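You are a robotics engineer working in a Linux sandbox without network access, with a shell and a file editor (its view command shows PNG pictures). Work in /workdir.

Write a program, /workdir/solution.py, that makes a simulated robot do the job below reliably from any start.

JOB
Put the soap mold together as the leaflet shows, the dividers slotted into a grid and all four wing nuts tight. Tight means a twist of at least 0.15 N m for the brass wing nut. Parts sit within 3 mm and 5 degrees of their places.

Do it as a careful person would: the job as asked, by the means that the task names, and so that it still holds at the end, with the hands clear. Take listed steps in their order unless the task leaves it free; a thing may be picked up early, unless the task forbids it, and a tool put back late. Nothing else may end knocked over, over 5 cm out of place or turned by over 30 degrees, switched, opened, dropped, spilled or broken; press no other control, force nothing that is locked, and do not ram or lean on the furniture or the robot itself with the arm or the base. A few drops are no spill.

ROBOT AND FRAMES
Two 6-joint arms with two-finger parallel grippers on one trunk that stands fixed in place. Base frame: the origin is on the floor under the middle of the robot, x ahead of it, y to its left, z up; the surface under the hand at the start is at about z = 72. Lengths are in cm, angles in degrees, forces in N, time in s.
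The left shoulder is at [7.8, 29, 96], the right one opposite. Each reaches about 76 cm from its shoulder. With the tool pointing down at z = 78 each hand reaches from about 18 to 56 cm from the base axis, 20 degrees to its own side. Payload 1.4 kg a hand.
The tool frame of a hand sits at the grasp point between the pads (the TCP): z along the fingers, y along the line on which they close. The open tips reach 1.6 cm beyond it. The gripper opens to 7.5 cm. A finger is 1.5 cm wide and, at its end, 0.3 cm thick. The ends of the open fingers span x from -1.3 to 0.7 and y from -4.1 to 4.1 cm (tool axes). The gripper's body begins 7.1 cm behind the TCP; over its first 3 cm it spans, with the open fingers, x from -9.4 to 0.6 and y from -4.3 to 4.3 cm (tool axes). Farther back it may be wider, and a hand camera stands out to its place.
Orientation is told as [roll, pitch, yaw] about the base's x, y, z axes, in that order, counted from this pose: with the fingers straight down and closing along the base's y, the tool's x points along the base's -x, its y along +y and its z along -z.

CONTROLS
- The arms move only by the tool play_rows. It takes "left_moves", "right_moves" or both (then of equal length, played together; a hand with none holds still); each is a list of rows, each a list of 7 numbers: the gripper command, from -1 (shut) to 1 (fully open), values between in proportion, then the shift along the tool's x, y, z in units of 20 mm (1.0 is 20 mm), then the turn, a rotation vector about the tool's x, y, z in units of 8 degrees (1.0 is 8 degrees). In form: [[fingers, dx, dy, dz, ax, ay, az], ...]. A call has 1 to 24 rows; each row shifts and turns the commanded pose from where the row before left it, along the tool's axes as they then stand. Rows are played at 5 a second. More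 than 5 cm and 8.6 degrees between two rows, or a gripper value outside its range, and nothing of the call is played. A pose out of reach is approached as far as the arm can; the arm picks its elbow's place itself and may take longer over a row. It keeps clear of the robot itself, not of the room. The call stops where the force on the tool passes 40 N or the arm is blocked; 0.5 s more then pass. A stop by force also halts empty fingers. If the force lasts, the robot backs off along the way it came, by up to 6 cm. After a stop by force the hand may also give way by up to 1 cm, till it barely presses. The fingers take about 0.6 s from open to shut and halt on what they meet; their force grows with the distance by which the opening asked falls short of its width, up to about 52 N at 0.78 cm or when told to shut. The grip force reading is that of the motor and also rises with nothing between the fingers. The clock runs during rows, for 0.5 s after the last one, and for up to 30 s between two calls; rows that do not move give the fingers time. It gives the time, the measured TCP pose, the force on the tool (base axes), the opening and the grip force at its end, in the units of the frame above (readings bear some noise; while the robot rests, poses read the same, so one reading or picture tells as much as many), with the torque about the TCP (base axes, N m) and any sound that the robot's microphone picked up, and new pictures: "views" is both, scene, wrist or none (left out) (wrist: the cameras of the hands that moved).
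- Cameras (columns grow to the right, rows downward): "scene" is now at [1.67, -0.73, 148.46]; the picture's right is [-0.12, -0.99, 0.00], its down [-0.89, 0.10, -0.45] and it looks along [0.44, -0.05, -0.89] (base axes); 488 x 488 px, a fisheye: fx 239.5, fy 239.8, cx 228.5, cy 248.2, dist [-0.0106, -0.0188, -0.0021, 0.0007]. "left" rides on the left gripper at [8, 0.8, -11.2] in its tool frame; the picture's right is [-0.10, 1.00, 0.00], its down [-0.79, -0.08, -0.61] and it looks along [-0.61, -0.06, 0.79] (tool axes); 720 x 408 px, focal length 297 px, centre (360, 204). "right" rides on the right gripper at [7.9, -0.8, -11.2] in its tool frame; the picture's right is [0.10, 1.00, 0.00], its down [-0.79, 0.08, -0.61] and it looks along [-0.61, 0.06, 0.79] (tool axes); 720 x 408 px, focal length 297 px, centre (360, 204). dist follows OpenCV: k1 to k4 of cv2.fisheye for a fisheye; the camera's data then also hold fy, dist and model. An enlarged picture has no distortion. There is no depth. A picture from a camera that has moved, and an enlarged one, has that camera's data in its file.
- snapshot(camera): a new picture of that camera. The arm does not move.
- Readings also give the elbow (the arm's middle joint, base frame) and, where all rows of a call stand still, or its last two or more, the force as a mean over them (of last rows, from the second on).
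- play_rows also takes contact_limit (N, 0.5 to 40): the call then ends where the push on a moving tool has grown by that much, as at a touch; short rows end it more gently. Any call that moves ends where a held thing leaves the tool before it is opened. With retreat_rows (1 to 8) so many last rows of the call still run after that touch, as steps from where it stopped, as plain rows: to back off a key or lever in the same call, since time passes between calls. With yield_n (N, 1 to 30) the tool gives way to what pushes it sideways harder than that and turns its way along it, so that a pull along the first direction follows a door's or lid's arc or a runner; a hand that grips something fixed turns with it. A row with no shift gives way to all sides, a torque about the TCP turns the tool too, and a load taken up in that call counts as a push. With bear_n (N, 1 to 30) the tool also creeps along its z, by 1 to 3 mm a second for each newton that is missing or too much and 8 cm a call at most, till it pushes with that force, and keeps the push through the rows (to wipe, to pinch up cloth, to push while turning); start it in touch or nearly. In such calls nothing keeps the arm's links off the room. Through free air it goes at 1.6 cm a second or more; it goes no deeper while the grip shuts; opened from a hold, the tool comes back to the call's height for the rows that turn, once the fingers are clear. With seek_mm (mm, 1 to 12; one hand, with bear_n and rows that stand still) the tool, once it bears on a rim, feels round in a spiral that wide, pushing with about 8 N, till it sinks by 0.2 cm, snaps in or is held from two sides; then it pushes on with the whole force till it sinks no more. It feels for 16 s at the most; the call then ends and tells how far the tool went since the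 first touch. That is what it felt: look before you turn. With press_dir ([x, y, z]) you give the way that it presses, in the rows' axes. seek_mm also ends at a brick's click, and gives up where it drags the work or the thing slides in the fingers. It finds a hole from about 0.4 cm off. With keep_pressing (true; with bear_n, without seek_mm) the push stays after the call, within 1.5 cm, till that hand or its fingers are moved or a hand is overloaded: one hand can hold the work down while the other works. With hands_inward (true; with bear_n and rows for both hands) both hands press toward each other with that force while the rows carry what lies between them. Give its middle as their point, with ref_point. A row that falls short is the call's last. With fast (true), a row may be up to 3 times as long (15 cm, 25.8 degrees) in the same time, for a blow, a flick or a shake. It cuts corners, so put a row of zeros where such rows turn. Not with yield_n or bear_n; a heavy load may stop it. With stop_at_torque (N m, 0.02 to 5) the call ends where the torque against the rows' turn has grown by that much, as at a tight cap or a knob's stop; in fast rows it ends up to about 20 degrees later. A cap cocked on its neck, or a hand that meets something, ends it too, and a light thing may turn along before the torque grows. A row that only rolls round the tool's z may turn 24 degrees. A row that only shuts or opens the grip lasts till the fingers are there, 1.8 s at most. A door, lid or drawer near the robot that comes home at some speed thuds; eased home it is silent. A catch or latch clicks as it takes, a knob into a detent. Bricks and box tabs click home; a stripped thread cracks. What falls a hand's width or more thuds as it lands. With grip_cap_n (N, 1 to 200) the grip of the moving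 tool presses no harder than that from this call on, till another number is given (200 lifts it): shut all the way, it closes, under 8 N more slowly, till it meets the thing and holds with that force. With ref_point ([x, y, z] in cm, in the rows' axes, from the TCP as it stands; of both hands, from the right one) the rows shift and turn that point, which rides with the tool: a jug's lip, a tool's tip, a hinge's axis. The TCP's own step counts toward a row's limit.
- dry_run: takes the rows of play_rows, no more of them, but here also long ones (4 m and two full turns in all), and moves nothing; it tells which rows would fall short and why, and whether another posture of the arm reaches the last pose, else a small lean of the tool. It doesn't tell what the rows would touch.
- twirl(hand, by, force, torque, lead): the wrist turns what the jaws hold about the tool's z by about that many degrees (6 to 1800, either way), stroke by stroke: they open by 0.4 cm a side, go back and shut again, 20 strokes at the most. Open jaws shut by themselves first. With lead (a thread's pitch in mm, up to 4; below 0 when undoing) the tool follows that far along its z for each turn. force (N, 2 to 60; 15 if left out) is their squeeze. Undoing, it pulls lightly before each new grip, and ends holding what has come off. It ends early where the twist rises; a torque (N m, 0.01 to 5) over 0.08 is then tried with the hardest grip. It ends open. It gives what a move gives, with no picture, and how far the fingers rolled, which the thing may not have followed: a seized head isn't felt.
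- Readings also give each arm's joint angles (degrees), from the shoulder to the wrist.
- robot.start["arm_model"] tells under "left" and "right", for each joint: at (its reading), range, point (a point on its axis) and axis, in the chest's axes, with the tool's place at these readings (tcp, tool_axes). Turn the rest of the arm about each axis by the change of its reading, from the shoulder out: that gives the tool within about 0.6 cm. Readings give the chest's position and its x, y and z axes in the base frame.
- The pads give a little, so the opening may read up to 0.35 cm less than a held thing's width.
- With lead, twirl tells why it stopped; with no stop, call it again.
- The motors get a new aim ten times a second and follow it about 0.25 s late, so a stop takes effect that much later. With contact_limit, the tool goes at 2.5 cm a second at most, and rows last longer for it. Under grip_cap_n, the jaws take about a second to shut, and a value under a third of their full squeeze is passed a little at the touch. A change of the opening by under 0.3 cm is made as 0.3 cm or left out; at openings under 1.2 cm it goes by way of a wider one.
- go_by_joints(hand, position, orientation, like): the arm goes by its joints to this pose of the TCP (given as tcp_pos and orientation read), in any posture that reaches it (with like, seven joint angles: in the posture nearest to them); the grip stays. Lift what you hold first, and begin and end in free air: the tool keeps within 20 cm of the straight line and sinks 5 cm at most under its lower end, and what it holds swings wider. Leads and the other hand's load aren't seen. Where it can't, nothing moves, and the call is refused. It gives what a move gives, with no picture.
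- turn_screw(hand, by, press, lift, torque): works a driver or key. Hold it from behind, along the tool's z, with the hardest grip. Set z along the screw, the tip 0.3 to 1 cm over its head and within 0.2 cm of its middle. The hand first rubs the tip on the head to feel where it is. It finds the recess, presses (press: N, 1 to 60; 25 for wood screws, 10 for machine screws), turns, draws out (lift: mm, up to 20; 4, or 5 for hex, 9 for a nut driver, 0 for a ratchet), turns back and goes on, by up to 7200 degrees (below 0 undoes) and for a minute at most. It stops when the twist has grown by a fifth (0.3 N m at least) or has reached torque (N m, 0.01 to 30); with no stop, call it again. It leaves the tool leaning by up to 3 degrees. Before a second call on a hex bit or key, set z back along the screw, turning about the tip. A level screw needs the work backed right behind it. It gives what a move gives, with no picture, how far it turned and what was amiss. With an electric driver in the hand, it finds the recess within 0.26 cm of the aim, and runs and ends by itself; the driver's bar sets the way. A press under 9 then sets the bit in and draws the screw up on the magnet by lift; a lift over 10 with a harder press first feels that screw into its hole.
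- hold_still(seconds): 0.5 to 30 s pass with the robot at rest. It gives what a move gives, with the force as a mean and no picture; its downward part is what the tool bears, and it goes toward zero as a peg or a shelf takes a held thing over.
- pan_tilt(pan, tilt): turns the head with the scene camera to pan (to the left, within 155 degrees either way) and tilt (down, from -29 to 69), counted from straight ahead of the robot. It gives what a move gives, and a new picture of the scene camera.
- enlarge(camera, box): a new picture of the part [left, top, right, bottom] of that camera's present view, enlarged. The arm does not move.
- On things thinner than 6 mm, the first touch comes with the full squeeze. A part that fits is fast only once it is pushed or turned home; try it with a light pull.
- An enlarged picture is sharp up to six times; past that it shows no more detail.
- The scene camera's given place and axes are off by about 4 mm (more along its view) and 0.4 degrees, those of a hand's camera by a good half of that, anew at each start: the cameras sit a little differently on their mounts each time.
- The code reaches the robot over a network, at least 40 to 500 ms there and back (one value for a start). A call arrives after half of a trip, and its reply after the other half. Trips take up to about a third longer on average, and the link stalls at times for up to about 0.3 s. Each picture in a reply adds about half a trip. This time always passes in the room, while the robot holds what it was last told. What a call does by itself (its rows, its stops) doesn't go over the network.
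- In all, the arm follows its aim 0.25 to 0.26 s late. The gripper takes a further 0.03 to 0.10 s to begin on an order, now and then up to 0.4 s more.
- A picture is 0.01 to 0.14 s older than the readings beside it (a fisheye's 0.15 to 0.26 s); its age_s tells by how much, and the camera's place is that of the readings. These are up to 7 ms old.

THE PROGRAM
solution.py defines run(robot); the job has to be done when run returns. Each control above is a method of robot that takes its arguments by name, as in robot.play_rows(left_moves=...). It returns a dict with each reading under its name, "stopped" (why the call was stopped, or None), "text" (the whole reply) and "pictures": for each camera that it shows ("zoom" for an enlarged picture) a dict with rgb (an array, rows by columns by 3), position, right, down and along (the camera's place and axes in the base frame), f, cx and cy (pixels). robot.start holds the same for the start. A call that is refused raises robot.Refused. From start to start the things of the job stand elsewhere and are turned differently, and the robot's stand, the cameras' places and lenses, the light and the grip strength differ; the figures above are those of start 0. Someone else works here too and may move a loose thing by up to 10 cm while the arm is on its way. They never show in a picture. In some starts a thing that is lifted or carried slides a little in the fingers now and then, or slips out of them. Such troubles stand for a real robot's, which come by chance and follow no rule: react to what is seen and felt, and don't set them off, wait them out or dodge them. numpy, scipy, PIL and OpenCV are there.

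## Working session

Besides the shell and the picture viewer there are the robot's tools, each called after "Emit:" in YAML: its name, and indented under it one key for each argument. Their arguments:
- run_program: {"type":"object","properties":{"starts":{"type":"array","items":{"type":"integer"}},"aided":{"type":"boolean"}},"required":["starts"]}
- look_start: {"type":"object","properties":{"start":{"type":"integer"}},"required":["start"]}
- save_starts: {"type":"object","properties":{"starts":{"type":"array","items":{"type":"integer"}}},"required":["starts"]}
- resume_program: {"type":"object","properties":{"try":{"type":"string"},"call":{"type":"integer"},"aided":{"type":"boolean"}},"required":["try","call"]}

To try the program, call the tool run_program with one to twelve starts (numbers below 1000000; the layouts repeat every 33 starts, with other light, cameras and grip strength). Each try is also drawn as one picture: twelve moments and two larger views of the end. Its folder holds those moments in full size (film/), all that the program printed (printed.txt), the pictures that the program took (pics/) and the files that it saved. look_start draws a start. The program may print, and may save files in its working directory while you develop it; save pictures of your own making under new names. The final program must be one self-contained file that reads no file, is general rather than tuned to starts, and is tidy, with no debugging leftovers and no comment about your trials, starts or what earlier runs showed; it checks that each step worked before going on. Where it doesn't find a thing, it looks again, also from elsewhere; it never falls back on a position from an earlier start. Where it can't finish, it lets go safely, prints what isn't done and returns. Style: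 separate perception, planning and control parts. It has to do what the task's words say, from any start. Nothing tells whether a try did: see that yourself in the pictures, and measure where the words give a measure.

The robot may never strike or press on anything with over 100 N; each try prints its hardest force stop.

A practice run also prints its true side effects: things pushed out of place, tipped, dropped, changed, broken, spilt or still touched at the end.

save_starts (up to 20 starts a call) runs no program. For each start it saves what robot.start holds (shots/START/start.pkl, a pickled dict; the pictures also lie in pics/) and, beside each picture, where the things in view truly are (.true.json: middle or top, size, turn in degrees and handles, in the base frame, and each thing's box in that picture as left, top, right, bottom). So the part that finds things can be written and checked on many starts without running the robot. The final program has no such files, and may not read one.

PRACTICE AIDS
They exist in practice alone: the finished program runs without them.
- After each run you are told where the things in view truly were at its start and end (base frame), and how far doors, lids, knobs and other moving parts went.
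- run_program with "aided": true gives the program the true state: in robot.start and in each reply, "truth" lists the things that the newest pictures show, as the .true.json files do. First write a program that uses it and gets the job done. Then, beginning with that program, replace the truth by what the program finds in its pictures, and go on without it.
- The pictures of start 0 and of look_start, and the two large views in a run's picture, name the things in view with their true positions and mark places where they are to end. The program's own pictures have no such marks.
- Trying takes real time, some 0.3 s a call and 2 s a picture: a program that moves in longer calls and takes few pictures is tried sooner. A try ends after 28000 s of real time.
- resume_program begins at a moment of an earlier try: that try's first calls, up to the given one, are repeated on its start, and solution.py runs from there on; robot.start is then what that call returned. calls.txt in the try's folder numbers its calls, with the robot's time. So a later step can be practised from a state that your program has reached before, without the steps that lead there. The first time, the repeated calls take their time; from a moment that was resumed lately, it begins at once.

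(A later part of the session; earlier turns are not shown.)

Emit:
run_program:
  starts: [0,11,3]
  aided: true

```text
start 0: the program ran to its end; ended at 561 s after 336 calls; force stops 0; side effects: soap end2 is still touched; picture: runs/025_start0/film.png
truly, at the start (base frame, cm): long mold wall middle [49.6, 15.8, 74.5], turned 1.0 degrees; short mold wall middle [59.3, -30.0, 74.5], turned -83.0 degrees; dark clamp bar middle [38.5, -48.8, 72.6], turned -29.0 degrees; long mold wall middle [59.3, 23.2, 74.5], turned -4.0 degrees; short mold wall middle [68.0, -28.6, 74.5], turned -96.0 degrees; dark clamp bar middle [56.3, 46.7, 72.6], turned 139.0 degrees; long white divider middle [49.4, 33.7, 75.0], turned 2.0 degrees; long white divider middle [49.5, 29.5, 75.0], turned 2.0 degrees; short green divider middle [45.6, -20.9, 75.0], turned 5.0 degrees; short green divider middle [46.0, -25.1, 75.0], turned 5.0 degrees; short green divider middle [46.4, -29.3, 75.0], turned 5.0 degrees; short green divider middle [46.8, -33.5, 75.0], turned 5.0 degrees; brass wing nut middle [40.3, -7.5, 72.7], turned 163.0 degrees; brass wing nut middle [35.6, -20.3, 72.7], turned -95.0 degrees; brass wing nut middle [36.9, 5.0, 72.7], turned 28.0 degrees; brass wing nut middle [39.4, -38.6, 72.7], turned 1.0 degrees
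truly, at the end (base frame, cm): long mold wall middle [29.3, -2.1, 76.9], turned 88.0 degrees; short mold wall middle [37.3, -13.6, 76.9], turned 178.0 degrees; dark clamp bar middle [38.5, -48.8, 72.6], turned -29.0 degrees; long mold wall middle [45.9, -2.6, 76.9], turned -92.0 degrees; short mold wall middle [37.9, 8.8, 82.2], turned -1.0 degrees; dark clamp bar middle [56.3, 46.7, 72.6], turned 139.0 degrees; long white divider middle [49.4, 33.7, 75.0], turned 2.0 degrees; long white divider middle [49.5, 29.5, 75.0], turned 2.0 degrees; short green divider middle [45.6, -20.9, 75.0], turned 5.0 degrees; short green divider middle [46.0, -25.1, 75.0], turned 5.0 degrees; short green divider middle [46.4, -29.3, 75.0], turned 5.0 degrees; short green divider middle [46.8, -33.5, 75.0], turned 5.0 degrees; brass wing nut middle [27.4, 22.7, 73.0], turned -39.0 degrees; soap mold base middle [37.6, -2.4, 76.8], turned -92.0 degrees; narrow divider holder middle [49.5, 31.6, 73.0], turned -88.0 degrees; wide divider holder middle [46.2, -27.2, 73.0], turned -85.0 degrees
EXC Trouble('the short wall does not go into its seat') [('run', 2306), ('go', 2373), ('assemble', 2368), ('fit_in', 2220)]
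wall 636 s, cpu 69 s, 337 calls

start 11: the program ran to its end; ended at 315 s after 205 calls; force stops 0; side effects: soap wall2 is still touched; picture: runs/025_start11/film.png
truly, at the start (base frame, cm): long mold wall middle [52.9, 22.5, 74.5], turned 174.0 degrees; short mold wall middle [65.6, -32.4, 74.5], turned -130.0 degrees; dark clamp bar middle [47.8, -43.3, 72.6], turned -11.0 degrees; long mold wall middle [55.5, 28.9, 74.5], turned -4.0 degrees; short mold wall middle [33.2, -28.0, 74.5], turned -111.0 degrees; dark clamp bar middle [39.0, 49.6, 72.6], turned 35.0 degrees; long white divider middle [52.0, 39.1, 75.0], turned 0.0 degrees; long white divider middle [52.0, 34.9, 75.0], turned 0.0 degrees; short green divider middle [46.5, -19.4, 75.0], turned 2.0 degrees; short green divider middle [46.7, -23.6, 75.0], turned 2.0 degrees; short green divider middle [46.8, -27.8, 75.0], turned 2.0 degrees; short green divider middle [46.9, -32.0, 75.0], turned 2.0 degrees; brass wing nut middle [32.7, -9.4, 72.7], turned 80.0 degrees; brass wing nut middle [29.8, 21.9, 72.7], turned 73.0 degrees; brass wing nut middle [24.6, -10.3, 72.7], turned -3.0 degrees; brass wing nut middle [29.1, 5.6, 72.7], turned -150.0 degrees
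truly, at the end (base frame, cm): long mold wall middle [30.1, 0.2, 76.9], turned 92.0 degrees; short mold wall middle [65.6, -32.4, 74.5], turned -130.0 degrees; dark clamp bar middle [47.8, -43.3, 72.6], turned -11.0 degrees; long mold wall middle [47.1, 0.6, 85.2], turned -88.0 degrees; short mold wall middle [33.2, -28.0, 74.5], turned -111.0 degrees; dark clamp bar middle [39.0, 49.6, 72.6], turned 35.0 degrees; short green divider middle [46.5, -19.4, 75.0], turned 2.0 degrees; short green divider middle [46.7, -23.6, 75.0], turned 2.0 degrees; short green divider middle [46.8, -27.8, 75.0], turned 2.0 degrees; short green divider middle [46.9, -32.0, 75.0], turned 2.0 degrees; brass wing nut middle [30.1, -41.3, 73.0], turned -159.0 degrees; brass wing nut middle [32.6, -47.1, 73.0], turned 142.0 degrees; soap mold base middle [38.4, 0.5, 76.8], turned -88.0 degrees; wide divider holder middle [46.7, -25.7, 73.0], turned -88.0 degrees; soap mold leaflet middle [80.4, -1.8, 85.3], turned -91.0 degrees
EXC Trouble('the long wall does not go into its seat') [('run', 2306), ('go', 2373), ('assemble', 2368), ('fit_in', 2220)]
wall 355 s, cpu 44 s, 206 calls

start 3: the program ran to its end; ended at 242 s after 126 calls; force stops 1, the hardest at 40 N; side effects: none; picture: runs/025_start3/film.png
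truly, at the start (base frame, cm): long mold wall middle [57.0, 18.9, 74.5], turned -2.0 degrees; short mold wall middle [36.7, 1.9, 74.5], turned 102.0 degrees; dark clamp bar middle [56.9, -49.1, 72.6], turned -5.0 degrees; long mold wall middle [47.3, 24.4, 74.5], turned 3.0 degrees; short mold wall middle [61.6, -32.1, 74.5], turned 83.0 degrees; dark clamp bar middle [39.0, 43.7, 72.6], turned 129.0 degrees; long white divider middle [59.4, 37.1, 75.0], turned 7.0 degrees; long white divider middle [59.9, 33.0, 75.0], turned 7.0 degrees; short green divider middle [47.3, -22.6, 75.0], turned -9.0 degrees; short green divider middle [46.7, -26.7, 75.0], turned -9.0 degrees; short green divider middle [46.0, -30.9, 75.0], turned -9.0 degrees; short green divider middle [45.3, -35.0, 75.0], turned -9.0 degrees; brass wing nut middle [34.1, -10.3, 72.7], turned -91.0 degrees; brass wing nut middle [29.1, -14.4, 72.7], turned -142.0 degrees; brass wing nut middle [31.2, 3.2, 72.7], turned -98.0 degrees; brass wing nut middle [53.4, -42.5, 72.7], turned -15.0 degrees
truly, at the end (base frame, cm): long mold wall middle [57.0, 18.9, 74.5], turned -2.0 degrees; short mold wall middle [26.3, 29.2, 74.5], turned -100.0 degrees; dark clamp bar middle [56.9, -49.1, 72.6], turned -5.0 degrees; long mold wall middle [47.3, 24.4, 74.5], turned 3.0 degrees; short mold wall middle [61.6, -32.1, 74.5], turned 83.0 degrees; dark clamp bar middle [39.0, 43.7, 72.6], turned 129.0 degrees; long white divider middle [59.4, 37.1, 75.0], turned 7.0 degrees; long white divider middle [59.9, 33.0, 75.0], turned 7.0 degrees; short green divider middle [47.3, -22.6, 75.0], turned -9.0 degrees; short green divider middle [46.7, -26.7, 75.0], turned -9.0 degrees; short green divider middle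 [46.0, -30.9, 75.0], turned -9.0 degrees; short green divider middle [45.3, -35.0, 75.0], turned -9.0 degrees; brass wing nut middle [35.2, -43.1, 73.0], turned 160.0 degrees; brass wing nut middle [29.1, -14.4, 72.7], turned -142.0 degrees; brass wing nut middle [36.1, 30.2, 72.6], turned 31.0 degrees; brass wing nut middle [53.4, -42.5, 72.7], turned -15.0 degrees
EXC Trouble('bring') [('run', 2306), ('go', 2372), ('prep', 2354), ('bring', 2341)]
wall 242 s, cpu 53 s, 127 calls
```

```bash
cd /workdir/runs; cat > ../dev/tr.sh <<'E'
#!/bin/sh
# tr.sh RUN from to [pattern]
awk -v a=$2 -v b=$3 '$1>=a && $1<=b {$2="";print}' /workdir/runs/$1/trace.txt | grep -E "${4:-.}" | sed 's/  */ /g; s/\[ /[/g; s/ \]/]/g; s/0\.\([0-9]\)/.\1/g' | cut -c1-170
E
sh ../dev/tr.sh 025_start3 14 130 | grep -v "down\|found\|lost" | head -40; echo; sh ../dev/tr.sh 025_start0 100 400 "align|pass|FIT|drawn|base" | head -60
```

```text
16 take left short wall .68 [.04 -.07 0. 0. 0. .05] skew [0. 0. 0.]
18 shut 1.32 [-.09 .11 .25]
20 held .65 1.32 [-.22 .03 -.2 -.09 .37 .14] ([36.7, 2.0, 76.1], 102.0, 1)
24 touch .43 -.02 [-1.4, .2, 6.9]
24 set [.04 -.05 -.02 -.16 .03 .06]
27 lies .74 [.17 .1 0. 0. 0. -.01]
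27 true ([26.3, 29.2, 74.5], -10.0, 0)
31 take right nut .26 [.1 -.04 0. -0. -0. -7.78] skew [0. 0. 0.]
37 shut .9 [-.05 -.13 -.15]
40 held .49 .9 [-.07 .63 .12 4.72 -1.7 1.09] ([34.2, -1.5, 74.3], -95.0, 116)
44 touch .6 -.19 [-2.4, 3.1, 2.8]
44 set [.03 -.03 -.19 .21 -.03 -.27]
49 lies .47 [-.2 -.23 0. 0. 0. 1.06]
49 true ([35.2, -43.1, 73.0], 16.0, 0)
54 take left nut .25 [.21 -.12 0. -0. -0. 5.92] skew [0. 0. 0.]
60 shut 1.15 [.12 .06 .03]
61 ASTRAY the nut has slipped out of the fingers
71 take left nut .65 [-.19 -.4 .04 -12.28 16.93 0.] skew [0. 0. 0.]
75 shut 1.35 [.06 -.01 -.02]
78 held .19 1.32 [.61 -.55 0. 2.95 -7.22 -19.66] ([32.3, 4.8, 74.6], -111.0, 87)
82 touch .6 .04 [-.9, -1.0, 4.0]
82 set [.04 -.19 .04 -1.13 .35 .26]
87 lies .07 [.8 -.24 0. 0. 0. 9.25]
94 take left nut .22 [.08 .14 .01 7.72 -12.19 -2.62] skew [0. 0. 0.]
94 ASTRAY the nut is not where it was
101 take left nut .17 [.03 .25 -.02 -2.09 5.81 -4.98] skew [0. 0. 0.]
101 ASTRAY the nut is not where it was
108 take left nut .23 [.06 .12 .01 8.16 -12.6 -2.21] skew [0. 0. 0.]
108 ASTRAY the nut is not where it was
115 take left nut .21 [.13 .16 .01 7.32 -11.39 -2.56] skew [0. 0. 0.]
115 ASTRAY the nut is not where it was
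122 take left nut .18 [-0. .21 -.01 -1.44 5.33 -4.56] skew [0. 0. 0.]
122 ASTRAY the nut is not where it was

104 align .8 .7 [-.38 .25 .68 -.33 .25 .25] [.16 -.1 -.31] err [-.06 -.04 -.03] t1
112 align .81 .71 [-.04 .14 -.25 -.04 .14 -.42] [.13 -.09 -.4] err [-.06 -.01 -.03] t1
120 pass 6.0 0 felt 6.60 .79 [-.03 -.08 6.5 -.07 -.08 6.64] [.15 -.09 -.38] [-.6, .5, -.2] err [.03 -0. -.12] t0
123 pass -1.2 0 felt .09 .83 [-.03 -.05 -.01 .07 -.05 .02] [.18 -.05 -.28] [-3.1, 2.4, 1.5] err [-.02 .01 .01] t0
125 FITTED long wall ([45.9, -2.7, 76.9], -91.0, 0)
148 align .9 .74 [-.25 .15 .32 -.17 .15 .34] [-.1 .14 .32] err [-.1 -.02 .03] t0
156 pass 6.0 0 felt 7.38 .82 [.2 -.26 7.43 .14 -.26 7.39] [-.05 .28 .06] [2.3, -4.4, 6.5] err [-.06 -.01 .12] t1
159 pass 6.0 .2 felt 7.48 .82 [.21 -.33 7.44 .11 -.32 7.39] [-.06 .27 -.27] [1.3, -4.6, 1.4] err [-.08 .02 .12] t1
162 pass 6.0 .35 felt 7.57 .89 [.07 -.46 7.37 .01 -.45 7.29] [-.07 .16 -1.19] [1.8, -4.0, 4.0] err [-.08 -0. .03] t1
165 align .85 .75 [.13 -.49 .25 .05 -.49 .19] [-.12 .16 -1.13] err [-.14 -.04 .03] t1
172 pass 6.0 0 felt 6.65 .9 [-.07 -.07 6.6 -.06 -.07 6.3] [-.06 .17 -.44] [-.6, 1.6, -.4] err [-.07 0. .05] t1
175 pass -1.2 0 felt .02 .79 [.05 -.06 .04 .04 -.06 .07] [-.08 .2 -.61] [.1, .6, 5.4] err [-.07 -.02 .06] t0
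177 FITTED long wall ([29.3, -2.2, 76.9], 88.0, 0)
203 align .61 .74 [.44 -.03 .98 .44 -.03 .83] [-.31 -.03 -.54] err [-.11 -.04 .15] t0
211 align .59 .74 [-.02 -.16 .06 -.02 -.14 .03] [-.31 -.02 -.48] err [-.15 -.05 .09] t0
219 pass 3.9 0 felt 4.94 .61 [.2 -.1 4.95 .21 -0. 4.75] [-.31 -.04 -.4] [-1.3, -1.0, 4.7] err [-.06 .04 .15] t1
222 pass 3.9 .2 felt 4.00 .6 [.02 .01 3.9 .02 -.06 3.84] [-.31 -.05 -.37] [1.9, 1.1, -1.0] err [-.1 -.02 .07] t0
225 pass -1.1 0 felt .06 .48 [-.02 .01 .37 -.02 .04 0.] [-.17 .04 .84] [.5, .0, 5.8] err [-.2 .02 .18] t0
228 pass -1.1 .2 felt .20 .5 [-.18 .02 .24 -.18 .03 .09] [-.01 -.01 1.31] [1.3, .4, 4.8] err [-.32 .02 .17] t0
231 pass -1.1 .35 felt .21 .54 [-.14 0. -.02 -.14 -0. .12] [-.12 -.1 1.21] [3.7, 1.0, 3.3] err [-.23 0. .05] t0
233 FITTED short wall ([37.3, -13.7, 76.9], 178.0, 0)
255 align .64 .78 [.15 -.07 .55 .16 -.01 .6] [-.02 -.04 .58] err [-.05 -.02 .03] t1
263 align .65 .74 [-.22 -.39 -.43 -.23 -.45 -.26] [0. -.15 -.15] err [-.04 0. -.09] t1
269 pass 3.8 0 felt 4.99 .62 [.12 .26 5.01 .12 .34 4.97] [-0. -.06 .5] [1.6, 2.8, 4.1] err [-.06 -.03 -.01] t0
272 pass 3.8 .2 felt 4.86 .59 [.48 .43 4.69 .48 .39 4.97] [-0. -.06 .48] [.2, .7, 1.4] err [-.05 -.03 .03] t2
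275 pass 3.8 .35 felt 4.95 .62 [.7 .39 4.48 .69 .38 4.98] [-.02 -.15 -.28] [-4.6, -5.1, .7] err [-.07 -.05 -.07] t2
278 align .63 .76 [.69 .53 .78 .69 .53 1.08] [-0. -.07 .57] err [.05 -.02 -.02] t2
286 align .63 .76 [-.02 -.23 -.23 -.01 -.17 -.17] [0. -.07 .46] err [-0. .01 -.05] t0
290 pass 3.8 0 felt 4.30 .61 [-.07 -.05 4.14 -.07 -.06 4.12] [.01 -.08 .4] [.3, .0, .5] err [.05 .04 -.07] t0
293 pass -1.2 0 felt -.05 .51 [-.16 -.08 .06 -.16 -.11 .23] [-.18 .05 -.31] [-1.4, -3.5, 4.4] err [-.18 -.01 .14] t0
296 pass -1.2 .2 felt .16 .54 [-.16 0. .2 -.16 .02 .27] [-.28 .13 .02] [-3.0, -3.8, 2.8] err [-.26 -.09 .23] t0
299 pass -1.2 .35 felt .19 .53 [-.21 .01 .28 -.21 .03 .28] [-.32 .17 .13] [-4.7, -5.6, 3.3] err [-.29 -.11 .28] t0
302 align .63 .75 [-.24 -.23 -.05 -.24 -.21 -.15] [-.09 -.1 -.14] err [-.1 -.02 -.05] t1
310 pass 3.8 0 felt 4.29 .6 [.11 .02 4.2 .1 -.02 4.12] [.01 -.08 .28] [.6, .2, 1.2] err [.04 -.01 .06] t0
313 pass -1.2 0 felt -.00 .52 [-.14 .03 .19 -.14 -.01 .25] [-.27 .12 -.18] [.1, -.5, 3.9] err [-.23 -.1 .22] t0
316 pass -1.2 .2 felt .21 .5 [-.21 .03 .31 -.22 .04 .15] [-.29 .1 .45] [-2.9, -2.0, 3.6] err [-.27 -.06 .23] t0
319 pass -1.2 .35 felt .19 .52 [-.18 .05 .27 -.18 .06 .27] [-.3 .16 -.07] [-6.5, -5.7, 3.6] err [-.26 -.06 .27] t0
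322 align .65 .77 [-.14 .07 .49 -.14 .1 .18] [-.18 .32 .99] err [-.16 -.03 .38] t0
326 pass 3.8 0 felt 4.35 .63 [-.45 .07 4.17 -.44 .09 4.13] [-.43 .26 1.04] [.0, 1.1, .0] err [-.42 -.04 .35] t1
329 pass -1.2 0 felt .38 .54 [-.4 -.01 .46 -.4 .1 .19] [-.42 .23 1.32] [-7.4, -7.8, 3.0] err [-.41 -.09 .32] t0
332 pass -1.2 .2 felt .47 .56 [-.33 .06 .42 -.33 .09 .28] [-.39 .24 .9] [-4.1, -4.3, 3.1] err [-.38 -.05 .35] t0
335 pass -1.2 .35 felt .36 .55 [-.31 .03 .37 -.3 .08 .31] [-.36 .23 .6] [-4.6, -5.0, 2.5] err [-.35 -.07 .34] t0
```

```bash
cd /workdir/runs; sh ../dev/tr.sh 025_start0 140 172 "settled"; sh ../dev/tr.sh 025_start11 75 400 "align|pass|FIT|drawn|base|settled" | head -42
```

```text
153 settled [-0. -.02 -.06 .02 -.02 .14]
169 settled [.04 0. -.14 -0. -0. .21]
85 drawn [-.31 .08 -.46 .24 -.36 -2.34] [4.7, -1.3, -2.6]
85 drawn [-.15 .1 -.81 -.03 -2.47 -3.04] [6.0, .2, -5.9]
91 base .68 [.8 .34 0. 0. 0. 1.75] [.59 .5 0. 0. 0. 2.22]
101 align .85 .71 [-.27 -.06 -.31 -.21 -.05 -.14] [-.09 -.02 -.12] err [.02 -.06 .08] t1
105 settled [.04 .05 -.09 0. .04 .05]
108 pass 6.0 0 felt 6.59 .84 [.02 .03 6.39 .02 .03 6.34] [-.09 -.02 -.07] [1.7, -.9, .7] err [.03 -.06 .17] t0
111 pass -1.2 0 felt .07 .78 [.08 -.08 .03 -.03 -.08 .08] [-.09 .04 -.46] [.9, -.4, 3.9] err [.01 -.08 .06] t0
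113 FITTED long wall ([3.1, .2, 76.9], 92.0, 0)
122 align .85 .7 [-.17 .26 .42 -.3 .25 .18] [-.04 -.12 -.21] err [-.05 .07 .01] t1
127 settled [.26 -.18 .2 .24 -.18 .22]
130 pass 6.0 0 felt 7.56 .85 [.52 -.37 7.3 .51 -.38 7.39] [-.03 -.11 .47] [-7.5, 5.0, -1.5] err [-.06 .08 .05] t2
133 pass 6.0 .2 felt 7.58 .85 [.59 -.43 7.35 .66 -.42 7.38] [-.07 -.1 1.53] [-2.0, 1.8, -.3] err [-.04 .02 .07] t1
136 pass 6.0 .35 felt 7.65 .85 [.88 -.57 7.4 .82 -.57 7.39] [-.04 -.09 2.89] [-3.5, 3.3, -.2] err [-.04 .07 -0.] t2
139 align .84 .69 [.95 -.62 .55 .89 -.62 .58] [-.04 -.09 2.9] err [-.07 .03 .07] t2
144 settled [.04 -0. .1 -.01 -0. .02]
146 align .84 .71 [.06 -.17 .02 -.04 -.17 .02] [-.02 -.08 2.82] err [-.01 .08 .03] t0
151 settled [.09 -.09 .15 .07 -.09 .04]
154 pass 6.0 0 felt 7.26 .83 [.15 -.14 7.24 .15 -.14 7.37] [-.04 -.09 2.51] [5.3, -6.0, 5.3] err [.01 .02 .01] t1
157 pass 6.0 .2 felt 7.32 .85 [.1 -.1 6.95 .14 -.09 7.38] [-.08 -.09 2.19] [-5.4, 4.0, .4] err [-0. -.01 -.03] t1
160 pass 6.0 .35 felt 7.28 .85 [.1 -.09 6.71 .14 -.08 7.4] [-.08 -.1 1.35] [-4.6, 3.4, .4] err [-.01 .02 .06] t1
163 align .84 .7 [-.05 .01 -.02 0. .01 .51] [-.05 -.1 1.41] err [-.03 .11 -.05] t1
169 settled [.1 -.07 -.11 .11 -.07 .14]
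171 align .85 .7 [.05 -.22 -.12 .04 -.22 .18] [-.05 -.1 1.41] err [-.06 .06 .03] t0
172 settled [-.02 .03 -0. -.02 .03 .04]
175 pass 6.0 0 felt 7.40 .85 [.31 -.17 7.27 .31 -.17 7.37] [-.04 -.09 1.87] [5.5, -3.2, 4.9] err [-.04 .08 .02] t1
178 pass 6.0 .2 felt 7.55 .83 [.49 -.37 7.28 .48 -.37 7.38] [-.05 -.07 2.76] [-4.1, 2.3, -.2] err [-0. .09 .04] t2
181 pass 6.0 .35 felt 7.62 .82 [.62 -.48 7.32 .6 -.48 7.36] [.01 -.07 4.22] [-4.5, 2.8, -.1] err [.02 .07 .04] t2
184 align .82 .7 [.6 -.47 .66 .58 -.47 .69] [-0. -.07 4.16] err [.01 .08 -.02] t2
190 settled [-.1 .01 -.1 -.04 .01 -.08]
192 align .82 .7 [-.22 -.05 -.28 -.18 -.04 -.23] [0. -.08 3.9] err [-.02 0. .05] t0
195 settled [-.02 -.02 .02 .03 -.02 .06]
198 pass 6.0 0 felt 7.50 .82 [.28 -.26 7.26 .28 -.26 7.48] [-.03 -.07 3.91] [-1.7, .2, 2.3] err [.01 0. -.03] t1
201 pass 6.0 .2 felt 7.47 .81 [.5 -.28 7.32 .52 -.28 7.35] [-.02 -.06 4.78] [-4.8, 3.7, -1.2] err [-.07 .06 .04] t2
204 pass 6.0 .35 felt 7.43 .81 [.56 -.28 7.3 .53 -.29 7.35] [.01 -.05 5.4] [-4.5, 3.7, -.7] err [-.04 .07 .03] t2
```

```bash
cd /workdir; ls; ls dev dev/src; wc -l dev/src/*.py; cat dev/mk.sh; cat dev/rig.py
```

```text
__pycache__
dev
pics
runs
shots
solution.py
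start0
dev:
calls.py
e1.py
e10.py
e11.py
e12.py
e13.py
e14.py
e15.py
e16.py
e17.py
e2.py
e3.py
e4.py
e5.py
e6.py
e7.py
e8.py
e9.py
ed.py
explib.py
explib2.py
kin.py
layouts.pkl
lib.py
mk.sh
mont.py
plot.py
rig.py
src
t1.py
t1.txt
t10.py
t11.py
t12.py
t13.py
t14.py
t15.py
t16.py
t17.py
t18.py
t19.py
t2.py
t20.py
t21.py
t22.py
t23.py
t24.py
t25.py
t26.py
t27.py
t28.py
t29.py
t3.py
t30.py
t31.py
t4.py
t5.py
t6.py
t7.py
t8.py
t9.py
tr.sh

dev/src:
a_geometry.py
b_models.py
c_vision.py
c_vision2.py
d_arm.py
e_plan.py
f_control.py
g_calib.py
h_skills.py
   118 dev/src/a_geometry.py
   199 dev/src/b_models.py
   324 dev/src/c_vision.py
   267 dev/src/c_vision2.py
   146 dev/src/d_arm.py
   565 dev/src/e_plan.py
   235 dev/src/f_control.py
    63 dev/src/g_calib.py
   323 dev/src/h_skills.py
  2240 total
#!/bin/sh
# usage: mk.sh eN [state.pkl]
cd /workdir; cat dev/src/*.py dev/rig.py > solution.py
if [ -n "$2" ]; then python3 -c "
import base64,sys
print('import base64\nSTATE=pickle.loads(base64.b64decode(%r))'%base64.b64encode(open('$2','rb').read()))" >> solution.py; else echo "STATE=None" >> solution.py; fi
cat dev/$1.py >> solution.py; python3 -m py_compile solution.py

# ---- experiment harness ----
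import pickle, time
np.set_printoptions(precision=2,suppress=True,linewidth=200)
def tw(a,b): return twist_between(a,b)*[1,1,1,57.3,57.3,57.3]
TAP=[];MAX_CALLS=[500];MAX_WALL=[1500];T0=time.time()
class Budget(BaseException): pass
class Tap:
    def __init__(s,robot): s._r=robot; s.log=[('start',{},robot.start,None)]; s.start=robot.start; s.Refused=robot.Refused; s.truth=robot.start.get('truth',[]); s.seen={}; s.time=0; s.looks=[]
    def __getattr__(s,name):
        f=getattr(s._r,name)
        def call(**kw):
            if len(s.log)>MAX_CALLS[0] or time.time()-T0>MAX_WALL[0]: raise Budget('%d calls %.0f s wall'%(len(s.log),time.time()-T0))
            r=f(**kw); s.log.append((name,kw,{k:v for k,v in r.items() if k!='pictures'},None))
            if r.get('truth'): s.truth=r['truth']
            s.time=r.get('time',s.time)
            return r
        return call
TRACE=open('trace.txt','w')
def report(*a): print('%d %.0fs'%(len(TAP[0].log)-1,TAP[0].time),*a,flush=True,file=TRACE)
NAMES={'long wall':'long mold','short wall':'short mold','bar':'bar','white divider':'white','green divider':'green','nut':'nut','base':'base'}
def true_of(body):
    c=[t for t in TAP[0].truth if NAMES[body.kind] in t['name']]
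    return min(c,key=lambda t:length(np.array(t['centre'])-body.position)) if c else None
def truth_miss(hands,arm):
    t,b=true_of(arm.load),true_of(hands.bench.base)
    if not t or not b: return ''
    B=flat(*b['centre'][:2],72,(b['yaw']+90)*DEG)
    mid=apply(arm.load.pose,(arm.load.shape.low+arm.load.shape.high)/2)
    return 'err %s t%s'%(mid-hands.bench.base.position-np.array(t['centre'])+B[:3,3],t['tilt'])
def say(rig,arm,tag=''):
    r=rig.reply;h=arm.hand
    report(tag,'p',arm.tool[:3,3],'o',tool_degrees(arm.tool[:3,:3]),'F',r[h+'_ft_force'],'T',r[h+'_ft_torque'],'w',arm.width,r['stopped'] or '')
def overlay(view,targets,scenery=(),gap=4.0):
    im=np.ascontiguousarray(view.rgb.astype(np.uint8)[...,::-1])
    e=Edges(view,targets,scenery,gap)
    if len(e.owner):
        for p,q in zip(e.pixels,e.scores(1).max(1)):
            cv2.circle(im,tuple(int(v) for v in np.rint(p*16)),12,(0,int(255*min(1,q*2)),int(255*min(1,2-2*q))),-1,cv2.LINE_AA,4)
    return im
_look=Hands.look
def _logged_look(self,arm,*a,**k):
    before=dict(things=[(b.kind,b.pose) for b in self.bench.things],tool=arm.tool,load=self.bench.things.index(arm.load) if arm.load else None)
    m=_look(self,arm,*a,**k);n=len(TAP[0].log)-1
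    for i,v in enumerate(self.views):
        cv2.imwrite('look_%04d_%d.jpg'%(n,i),overlay(v,m.targets,self.bench.things),[1,88])
    return m
Hands.look=_logged_look
def save_state(rig,bench,name):
    st=dict(n=len(TAP[0].log)-1,things=[(b.kind,b.pose) for b in bench.things],fitted=[bench.things.index(b) for b in bench.fitted],head=rig.head_error,fisheye=rig.fisheye,
      arms=[dict({k:v for k,v in a.__dict__.items() if k not in('model','load')},m=a.model.__dict__,load=bench.things.index(a.load) if a.load else None) for a in rig.arms])
    for a in st['arms']: a['picture']=dict(a['picture'],rgb=a['picture']['rgb'].shape)
    st['fisheye']=dict(st['fisheye'],rgb=st['fisheye']['rgb'].shape)
    pickle.dump(st,open('state_%04d_%s.pkl'%(st['n'],name),'wb'))
def load_state(robot,st):
    bench=Bench([Body(k,p) for k,p in st['things']]);bench.fitted=[bench.things[i] for i in st['fitted']]
    rig=Rig.__new__(Rig);rig.robot,rig.reply,rig.head_error=robot,robot.start,st['head'];rig.arms=[];rig.stop=None
    rig.fisheye=dict(st['fisheye'],rgb=np.zeros(st['fisheye']['rgb'],np.uint8))
    for d in st['arms']:
        a=Arm.__new__(Arm);d=dict(d);a.model=ArmModel(d['side']);a.model.__dict__.update(d.pop('m'));a.__dict__.update(d)
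        a.picture=dict(a.picture,rgb=np.zeros(a.picture['rgb'],np.uint8))
        a.load=None if d['load'] is None else bench.things[d['load']];rig.arms.append(a)
    return rig,bench
def run(robot):
    t=Tap(robot);TAP.append(t)
    try: go(t)
    except Budget as e: print('BUDGET',e)
    except Exception as e:
        import traceback
        print('EXC',repr(e),[(f.name,f.lineno) for f in traceback.extract_tb(e.__traceback__)][-6:])
    finally: print('wall %.0f s, cpu %.0f s, %d calls'%(time.time()-T0,time.process_time(),len(t.log))); pickle.dump(t.log,open('log.pkl','wb'))
```

```bash
cd /workdir; cat dev/src/a_geometry.py dev/src/b_models.py
```

```text
"""Assembles the soap mold with two soft arms, steered by the cameras.

Parts of this file: geometry, part models, perception, arm model, planning, control, the job.
Lengths are in cm; angles are in radians unless a name or a comment says degrees.
"""
import collections
import itertools

import cv2
import numpy as np
from scipy import ndimage
from scipy.optimize import least_squares
from scipy.spatial import ConvexHull
from scipy.spatial.transform import Rotation

# ======================================================================================
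# Geometry
# ======================================================================================

X, Y, Z = np.eye(3)
DEG = np.pi / 180
TOOL_DOWN = np.diag([-1.0, 1.0, -1.0])


class Trouble(Exception):
    """A step did not work out."""


def unit(v):
    v = np.asarray(v, float)
    return v / np.maximum(np.linalg.norm(v, axis=-1, keepdims=True), 1e-12)


def length(v):
    return float(np.linalg.norm(v))


def wrap(angle):
    return (angle + np.pi) % (2 * np.pi) - np.pi


def turn(vector):
    """The rotation matrix of a rotation vector."""
    return cv2.Rodrigues(np.array(vector, float))[0]


def turn_of(rotation):
    """The rotation vector of a rotation matrix."""
    return Rotation.from_matrix(rotation).as_rotvec()


def frame(position=(0, 0, 0), rotation=None):
    pose = np.eye(4)
    pose[:3, 3] = position
    if rotation is not None:
        pose[:3, :3] = rotation
    return pose


def flat(x, y, z, yaw=0.0):
    return frame((x, y, z), turn(Z * yaw))


def inverse(pose):
    return frame(-pose[:3, :3].T @ pose[:3, 3], pose[:3, :3].T)


def apply(pose, points):
    return np.asarray(points, float) @ pose[:3, :3].T + pose[:3, 3]


def carried(poses, points):
    """Points in the axes of many poses."""
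    return points @ np.swapaxes(poses[..., :3, :3], -1, -2) + poses[..., None, :3, 3]


def yaw_of(pose):
    return float(np.arctan2(pose[1, 0], pose[0, 0]))


def shifted(pose, shift):
    return frame(pose[:3, 3] + shift, pose[:3, :3])


def twisted(pose, twist, pivot):
    """The pose after a shift twist[:3] and a turn twist[3:] about the pivot."""
    rotation = turn(twist[3:])
    return frame(pivot + rotation @ (pose[:3, 3] - pivot) + twist[:3], rotation @ pose[:3, :3])


def twist_between(start, end):
    return np.r_[end[:3, 3] - start[:3, 3], turn_of(end[:3, :3] @ start[:3, :3].T)]


def blend(start, end, share):
    return twisted(start, twist_between(start, end) * share, start[:3, 3])


def angle_between(a, b):
    return float(np.arccos(np.clip(unit(a) @ unit(b), -1, 1)))


def tool_rotation(degrees):
    """The tool's axes for [roll, pitch, yaw] as the robot tells them."""
    return Rotation.from_euler("xyz", degrees, degrees=True).as_matrix() @ TOOL_DOWN


def tool_degrees(rotation):
    return Rotation.from_matrix(rotation @ TOOL_DOWN).as_euler("xyz", degrees=True)


def tool_axes(approach, closing):
    """The tool's axes with z along approach and y as near to closing as can be."""
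    z = unit(approach)
    y = unit(closing - z * (closing @ z))
    return np.column_stack([np.cross(y, z), y, z])


# ======================================================================================
# Models of the kit and of the gripper, as unions of convex solids
# ======================================================================================

TABLE_Z = 72.0
PLATE = np.array([20.9, 28.9, 2.4])
STUD_X, STUD_Y, STUD_TOP = 8.6, 11.3, 9.65
WALL_HEIGHT, DIVIDER_HEIGHT, BAR_HEIGHT = 5.0, 4.4, 1.2
HOLE_SIDE = 0.3                       # a long wall's holes lie this far behind its middle
WHITE_PLACES = (-2.467, 2.467)
GREEN_PLACES = (-6.48, -2.16, 2.16, 6.48)
RACK_PITCH, RACK_FLOOR = 4.2, 0.8
HUB, HUB_HEIGHT, WING_SPAN = 1.5, 1.07, 3.4   # a nut's hub and wings

TABLE, PINE, OAK, RACK, DARK, SHEET, WHITE, GREEN, BRASS, STEEL, HOLE, FINGER, ROBOT, UNKNOWN = range(14)


class Solid:
    """The convex hull of some corners: its face planes and its edges.

    A decal is a thin patch that shows only its upper (1) or lower (-1) outline.
    """

    def __init__(self, corners, material, decal=0):
        corners = np.array(corners, float)
        hull = ConvexHull(corners)
        _, first, face = np.unique(hull.equations.round(4) + 0.0, axis=0, return_index=True,
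                                   return_inverse=True)
        self.corners, self.material = corners[hull.vertices], material
        self.planes = hull.equations[first]
        self.edges = []
        for i, j in zip(*np.nonzero(hull.neighbors > np.arange(len(face))[:, None])):
            normals = self.planes[face[[i, hull.neighbors[i, j]]], :3]
            if normals[0] @ normals[1] < 0.9999 and not (decal and (decal * normals[:, 2]).max() < 0.5):
                self.edges.append((*corners[np.delete(hull.simplices[i], j)], *normals))


def box(x, y, z, material, decal=0):
    return Solid(list(itertools.product(x, y, z)), material, decal)


def slab(outline, y, material):
    """An outline in x and z, drawn out along y."""
    return Solid([(x, side, z) for x, z in outline for side in y], material)


def round_solid(x, y, rings, material, decal=0, sides=12):
    """A body of revolution about an upright axis, from (height, radius) pairs."""
    angles = (np.arange(sides) + 0.5) * 2 * np.pi / sides
    grow = 2 / (1 + np.cos(np.pi / sides))
    return Solid([(x + grow * r * np.cos(a), y + grow * r * np.sin(a), z)
                  for z, r in rings for a in angles], material, decal)


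def panel(x0, x1, z0, z1, cuts):
    """A rectangle with its corners cut: bottom left, bottom right, top right, top left."""
    a, b, c, d = cuts
    return [(x0, z0 + a), (x0 + a, z0), (x1 - b, z0), (x1, z0 + b),
            (x1, z1 - c), (x1 - c, z1), (x0 + d, z1), (x0, z1 - d)]


def both(half):
    return (-half, half)


class Shape:
    """Solids, with points spread along their edges for matching against pictures."""

    def __init__(self, solids, spacing=0.2):
        self.solids = solids
        rows = []
        for solid in solids:
            for a, b, n1, n2 in solid.edges:
                count = max(1, int(round(length(b - a) / spacing)))
                for i in range(count):
                    rows.append(np.r_[a + (b - a) * (i + 0.5) / count, unit(b - a), n1, n2,
                                      length(b - a) / count, (i * 0.618034 + len(rows) * 1e-9) % 1])
        rows = np.array(rows)
        self.points, self.tangents = rows[:, 0:3], rows[:, 3:6]
        self.normals1, self.normals2 = rows[:, 6:9], rows[:, 9:12]
        self.spacing, self.rank = rows[:, 12], rows[:, 13]
        self.crease = (self.normals1 * self.normals2).sum(1) < 0.8
        corners = np.vstack([solid.corners for solid in solids])
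        self.low, self.high = corners.min(0), corners.max(0)
        self.corners = np.array(list(itertools.product(*zip(self.low, self.high))))


def base_shape():
    top = PLATE[2]
    solids = [box(both(PLATE[0] / 2), both(PLATE[1] / 2), (0.25, top), OAK),
              box(both(6.53), both(10.03), (top, top + 0.01), SHEET, decal=1)]
    for x, y in itertools.product(both(STUD_X), both(STUD_Y)):
        solids.append(round_solid(x, y, [(top, 0.32), (STUD_TOP - 0.15, 0.32), (STUD_TOP, 0.2)], STEEL))
    return Shape(solids)


def long_wall_shape():
    h, cut, near, far = WALL_HEIGHT / 2, 0.12, STUD_Y - 0.74, STUD_Y + 0.74
    solids = [box(both(13.4), (-0.6, 1.1), both(h), PINE),
              slab(panel(-near, near, -h, h, [cut] * 4), (-1.1, -0.6), PINE),
              slab(panel(far, 13.4, -h, h, [cut, 0, 0, cut]), (-1.1, -0.6), PINE),
              slab(panel(-13.4, -far, -h, h, [0, cut, cut, 0]), (-1.1, -0.6), PINE)]
    solids += [round_solid(x, HOLE_SIDE, [(h, 0.33), (h + 0.01, 0.33)], HOLE, decal=1)
               for x in both(STUD_Y)]
    return Shape(solids)


def short_wall_shape():
    h, cut, lead = WALL_HEIGHT / 2, 0.3, 0.1
    near, far = WHITE_PLACES[1] - 0.25, WHITE_PLACES[1] + 0.25
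    return Shape([slab(panel(-7.65, 7.65, -h, h, [cut] * 4), (-0.18, 0.7), PINE),
                  slab(panel(-near, near, -h, h, [lead] * 4), (-0.7, -0.18), PINE),
                  slab(panel(far, 7.65, -h, h, [lead, cut, cut, lead]), (-0.7, -0.18), PINE),
                  slab(panel(-7.65, -far, -h, h, [cut, lead, lead, cut]), (-0.7, -0.18), PINE)])


def divider_shape(half, slots, up, material):
    """A divider whose slots open upward (up = 1) or downward (up = -1)."""
    h, cut, lead = DIVIDER_HEIGHT / 2, 0.25, 0.08
    stops = [-half] + [x + side for x in slots for side in both(0.24)] + [half]
    outlines = [panel(-half, half, -h, -0.05, [cut, cut, 0, 0])]
    outlines += [panel(a, b, -0.05, h, [0, 0, cut if b == half else lead, cut if a == -half else lead])
                 for a, b in zip(stops[::2], stops[1::2])]
    return Shape([slab([(x, up * z) for x, z in outline], both(0.2), material) for outline in outlines])


def bar_shape():
    h = BAR_HEIGHT / 2
    return Shape([box(both(9.9), both(1.0), both(h), DARK)]
                 + [round_solid(x, 0, [(h, 0.33), (h + 0.01, 0.33)], HOLE, decal=1)
                    for x in both(STUD_X)])


def nut_shape():
    """The origin is the middle of the hub's underside; the wings spread along x and rise along z."""
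    wing = [(0.7, 0.3), (1.5, 0.7), (WING_SPAN / 2, 1.53), (1.33, 1.9), (0.62, 1.03)]
    return Shape([round_solid(0, 0, [(0, HUB / 2), (0.95, HUB / 2), (HUB_HEIGHT, 0.63)], BRASS, sides=16),
                  round_solid(0, 0, [(HUB_HEIGHT, 0.33), (HUB_HEIGHT + 0.01, 0.33)], UNKNOWN, decal=1),
                  round_solid(0, 0, [(-0.01, 0.39), (0, 0.39)], UNKNOWN, decal=-1)]
                 + [slab([(side * x, z) for x, z in wing], both(0.15), BRASS) for side in both(1)],
                 spacing=0.1)


def rack_shape(half_x, half_y, rail_x):
    """A divider holder; its dividers run along x."""
    return Shape([box(both(half_x), both(half_y), (0, RACK_FLOOR), RACK)]
                 + [box((x - 0.6, x + 0.6), both(half_y), (RACK_FLOOR, 2.0), RACK) for x in both(rail_x)])


SHAPES = {
    "base": base_shape(),
    "long wall": long_wall_shape(),
    "short wall": short_wall_shape(),
    "white divider": divider_shape(10.9, GREEN_PLACES, 1, WHITE),
    "green divider": divider_shape(7.1, WHITE_PLACES, -1, GREEN),
    "bar": bar_shape(),
    "nut": nut_shape(),
    "white rack": rack_shape(9.0, 4.2, 7.9),
    "green rack": rack_shape(5.2, 8.4, 4.1),
    "leaflet": Shape([slab([(0, 0), (0, 0.4), (14.0, 26.5), (14.5, 26.3)], both(21.0), SHEET)], spacing=0.5),
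}


FINGER_TIP = np.array([0.1, 0.0, 1.55])
FINGER_SECTIONS = [(1.55, -0.52, 0.24), (-1.14, -2.52, 0.72), (-3.9, -4.24, 1.87), (-6.3, -9.0, 2.6)]


def finger_shape(side, material, sections):
    """A finger in tool axes, with its pad at y = 0, from sections of (z, least x, thickness)."""
    return Shape([Solid([(x, side * y, z) for z, back, thick in pair for x in (back, 0.7) for y in (0, thick)],
                        material) for pair in zip(sections, sections[1:])])


FINGERS = {side: finger_shape(side, ROBOT, FINGER_SECTIONS) for side in both(1)}
PALM = Shape([box((-9.4, 0.7), both(4.3), (-10.1, -6.3), ROBOT),
              round_solid(-4.4, 0, [(-19.5, 3.2), (-10.1, 3.2)], ROBOT)], spacing=1.0)
CAMERA_STICK = Shape([box((6.3, 9.6), both(2.2), (-13.5, -9.9), ROBOT),
                      box((0.0, 7.0), both(1.5), (-14.0, -11.0), ROBOT)], spacing=1.0)
ARM_LINKS = [Shape([round_solid(0, 0, [(-4.5, radius), (span + 4.5, radius)], ROBOT, sides=8)], spacing=5.0)
             for span, radius in ((26.4, 5.0), (25.2, 6.0), (7.4, 4.8))]


class Body:
    """A thing in the room with its believed pose."""

    def __init__(self, kind, pose, shape=None):
        self.kind, self.pose = kind, pose
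        self.shape = shape or SHAPES[kind]

    @property
    def position(self):
        return self.pose[:3, 3]


def gripper_bodies(tool, width):
    return [Body("robot", tool @ frame((0, side * width / 2, 0)), FINGERS[side]) for side in both(1)] \
        + [Body("robot", tool, PALM)]
```

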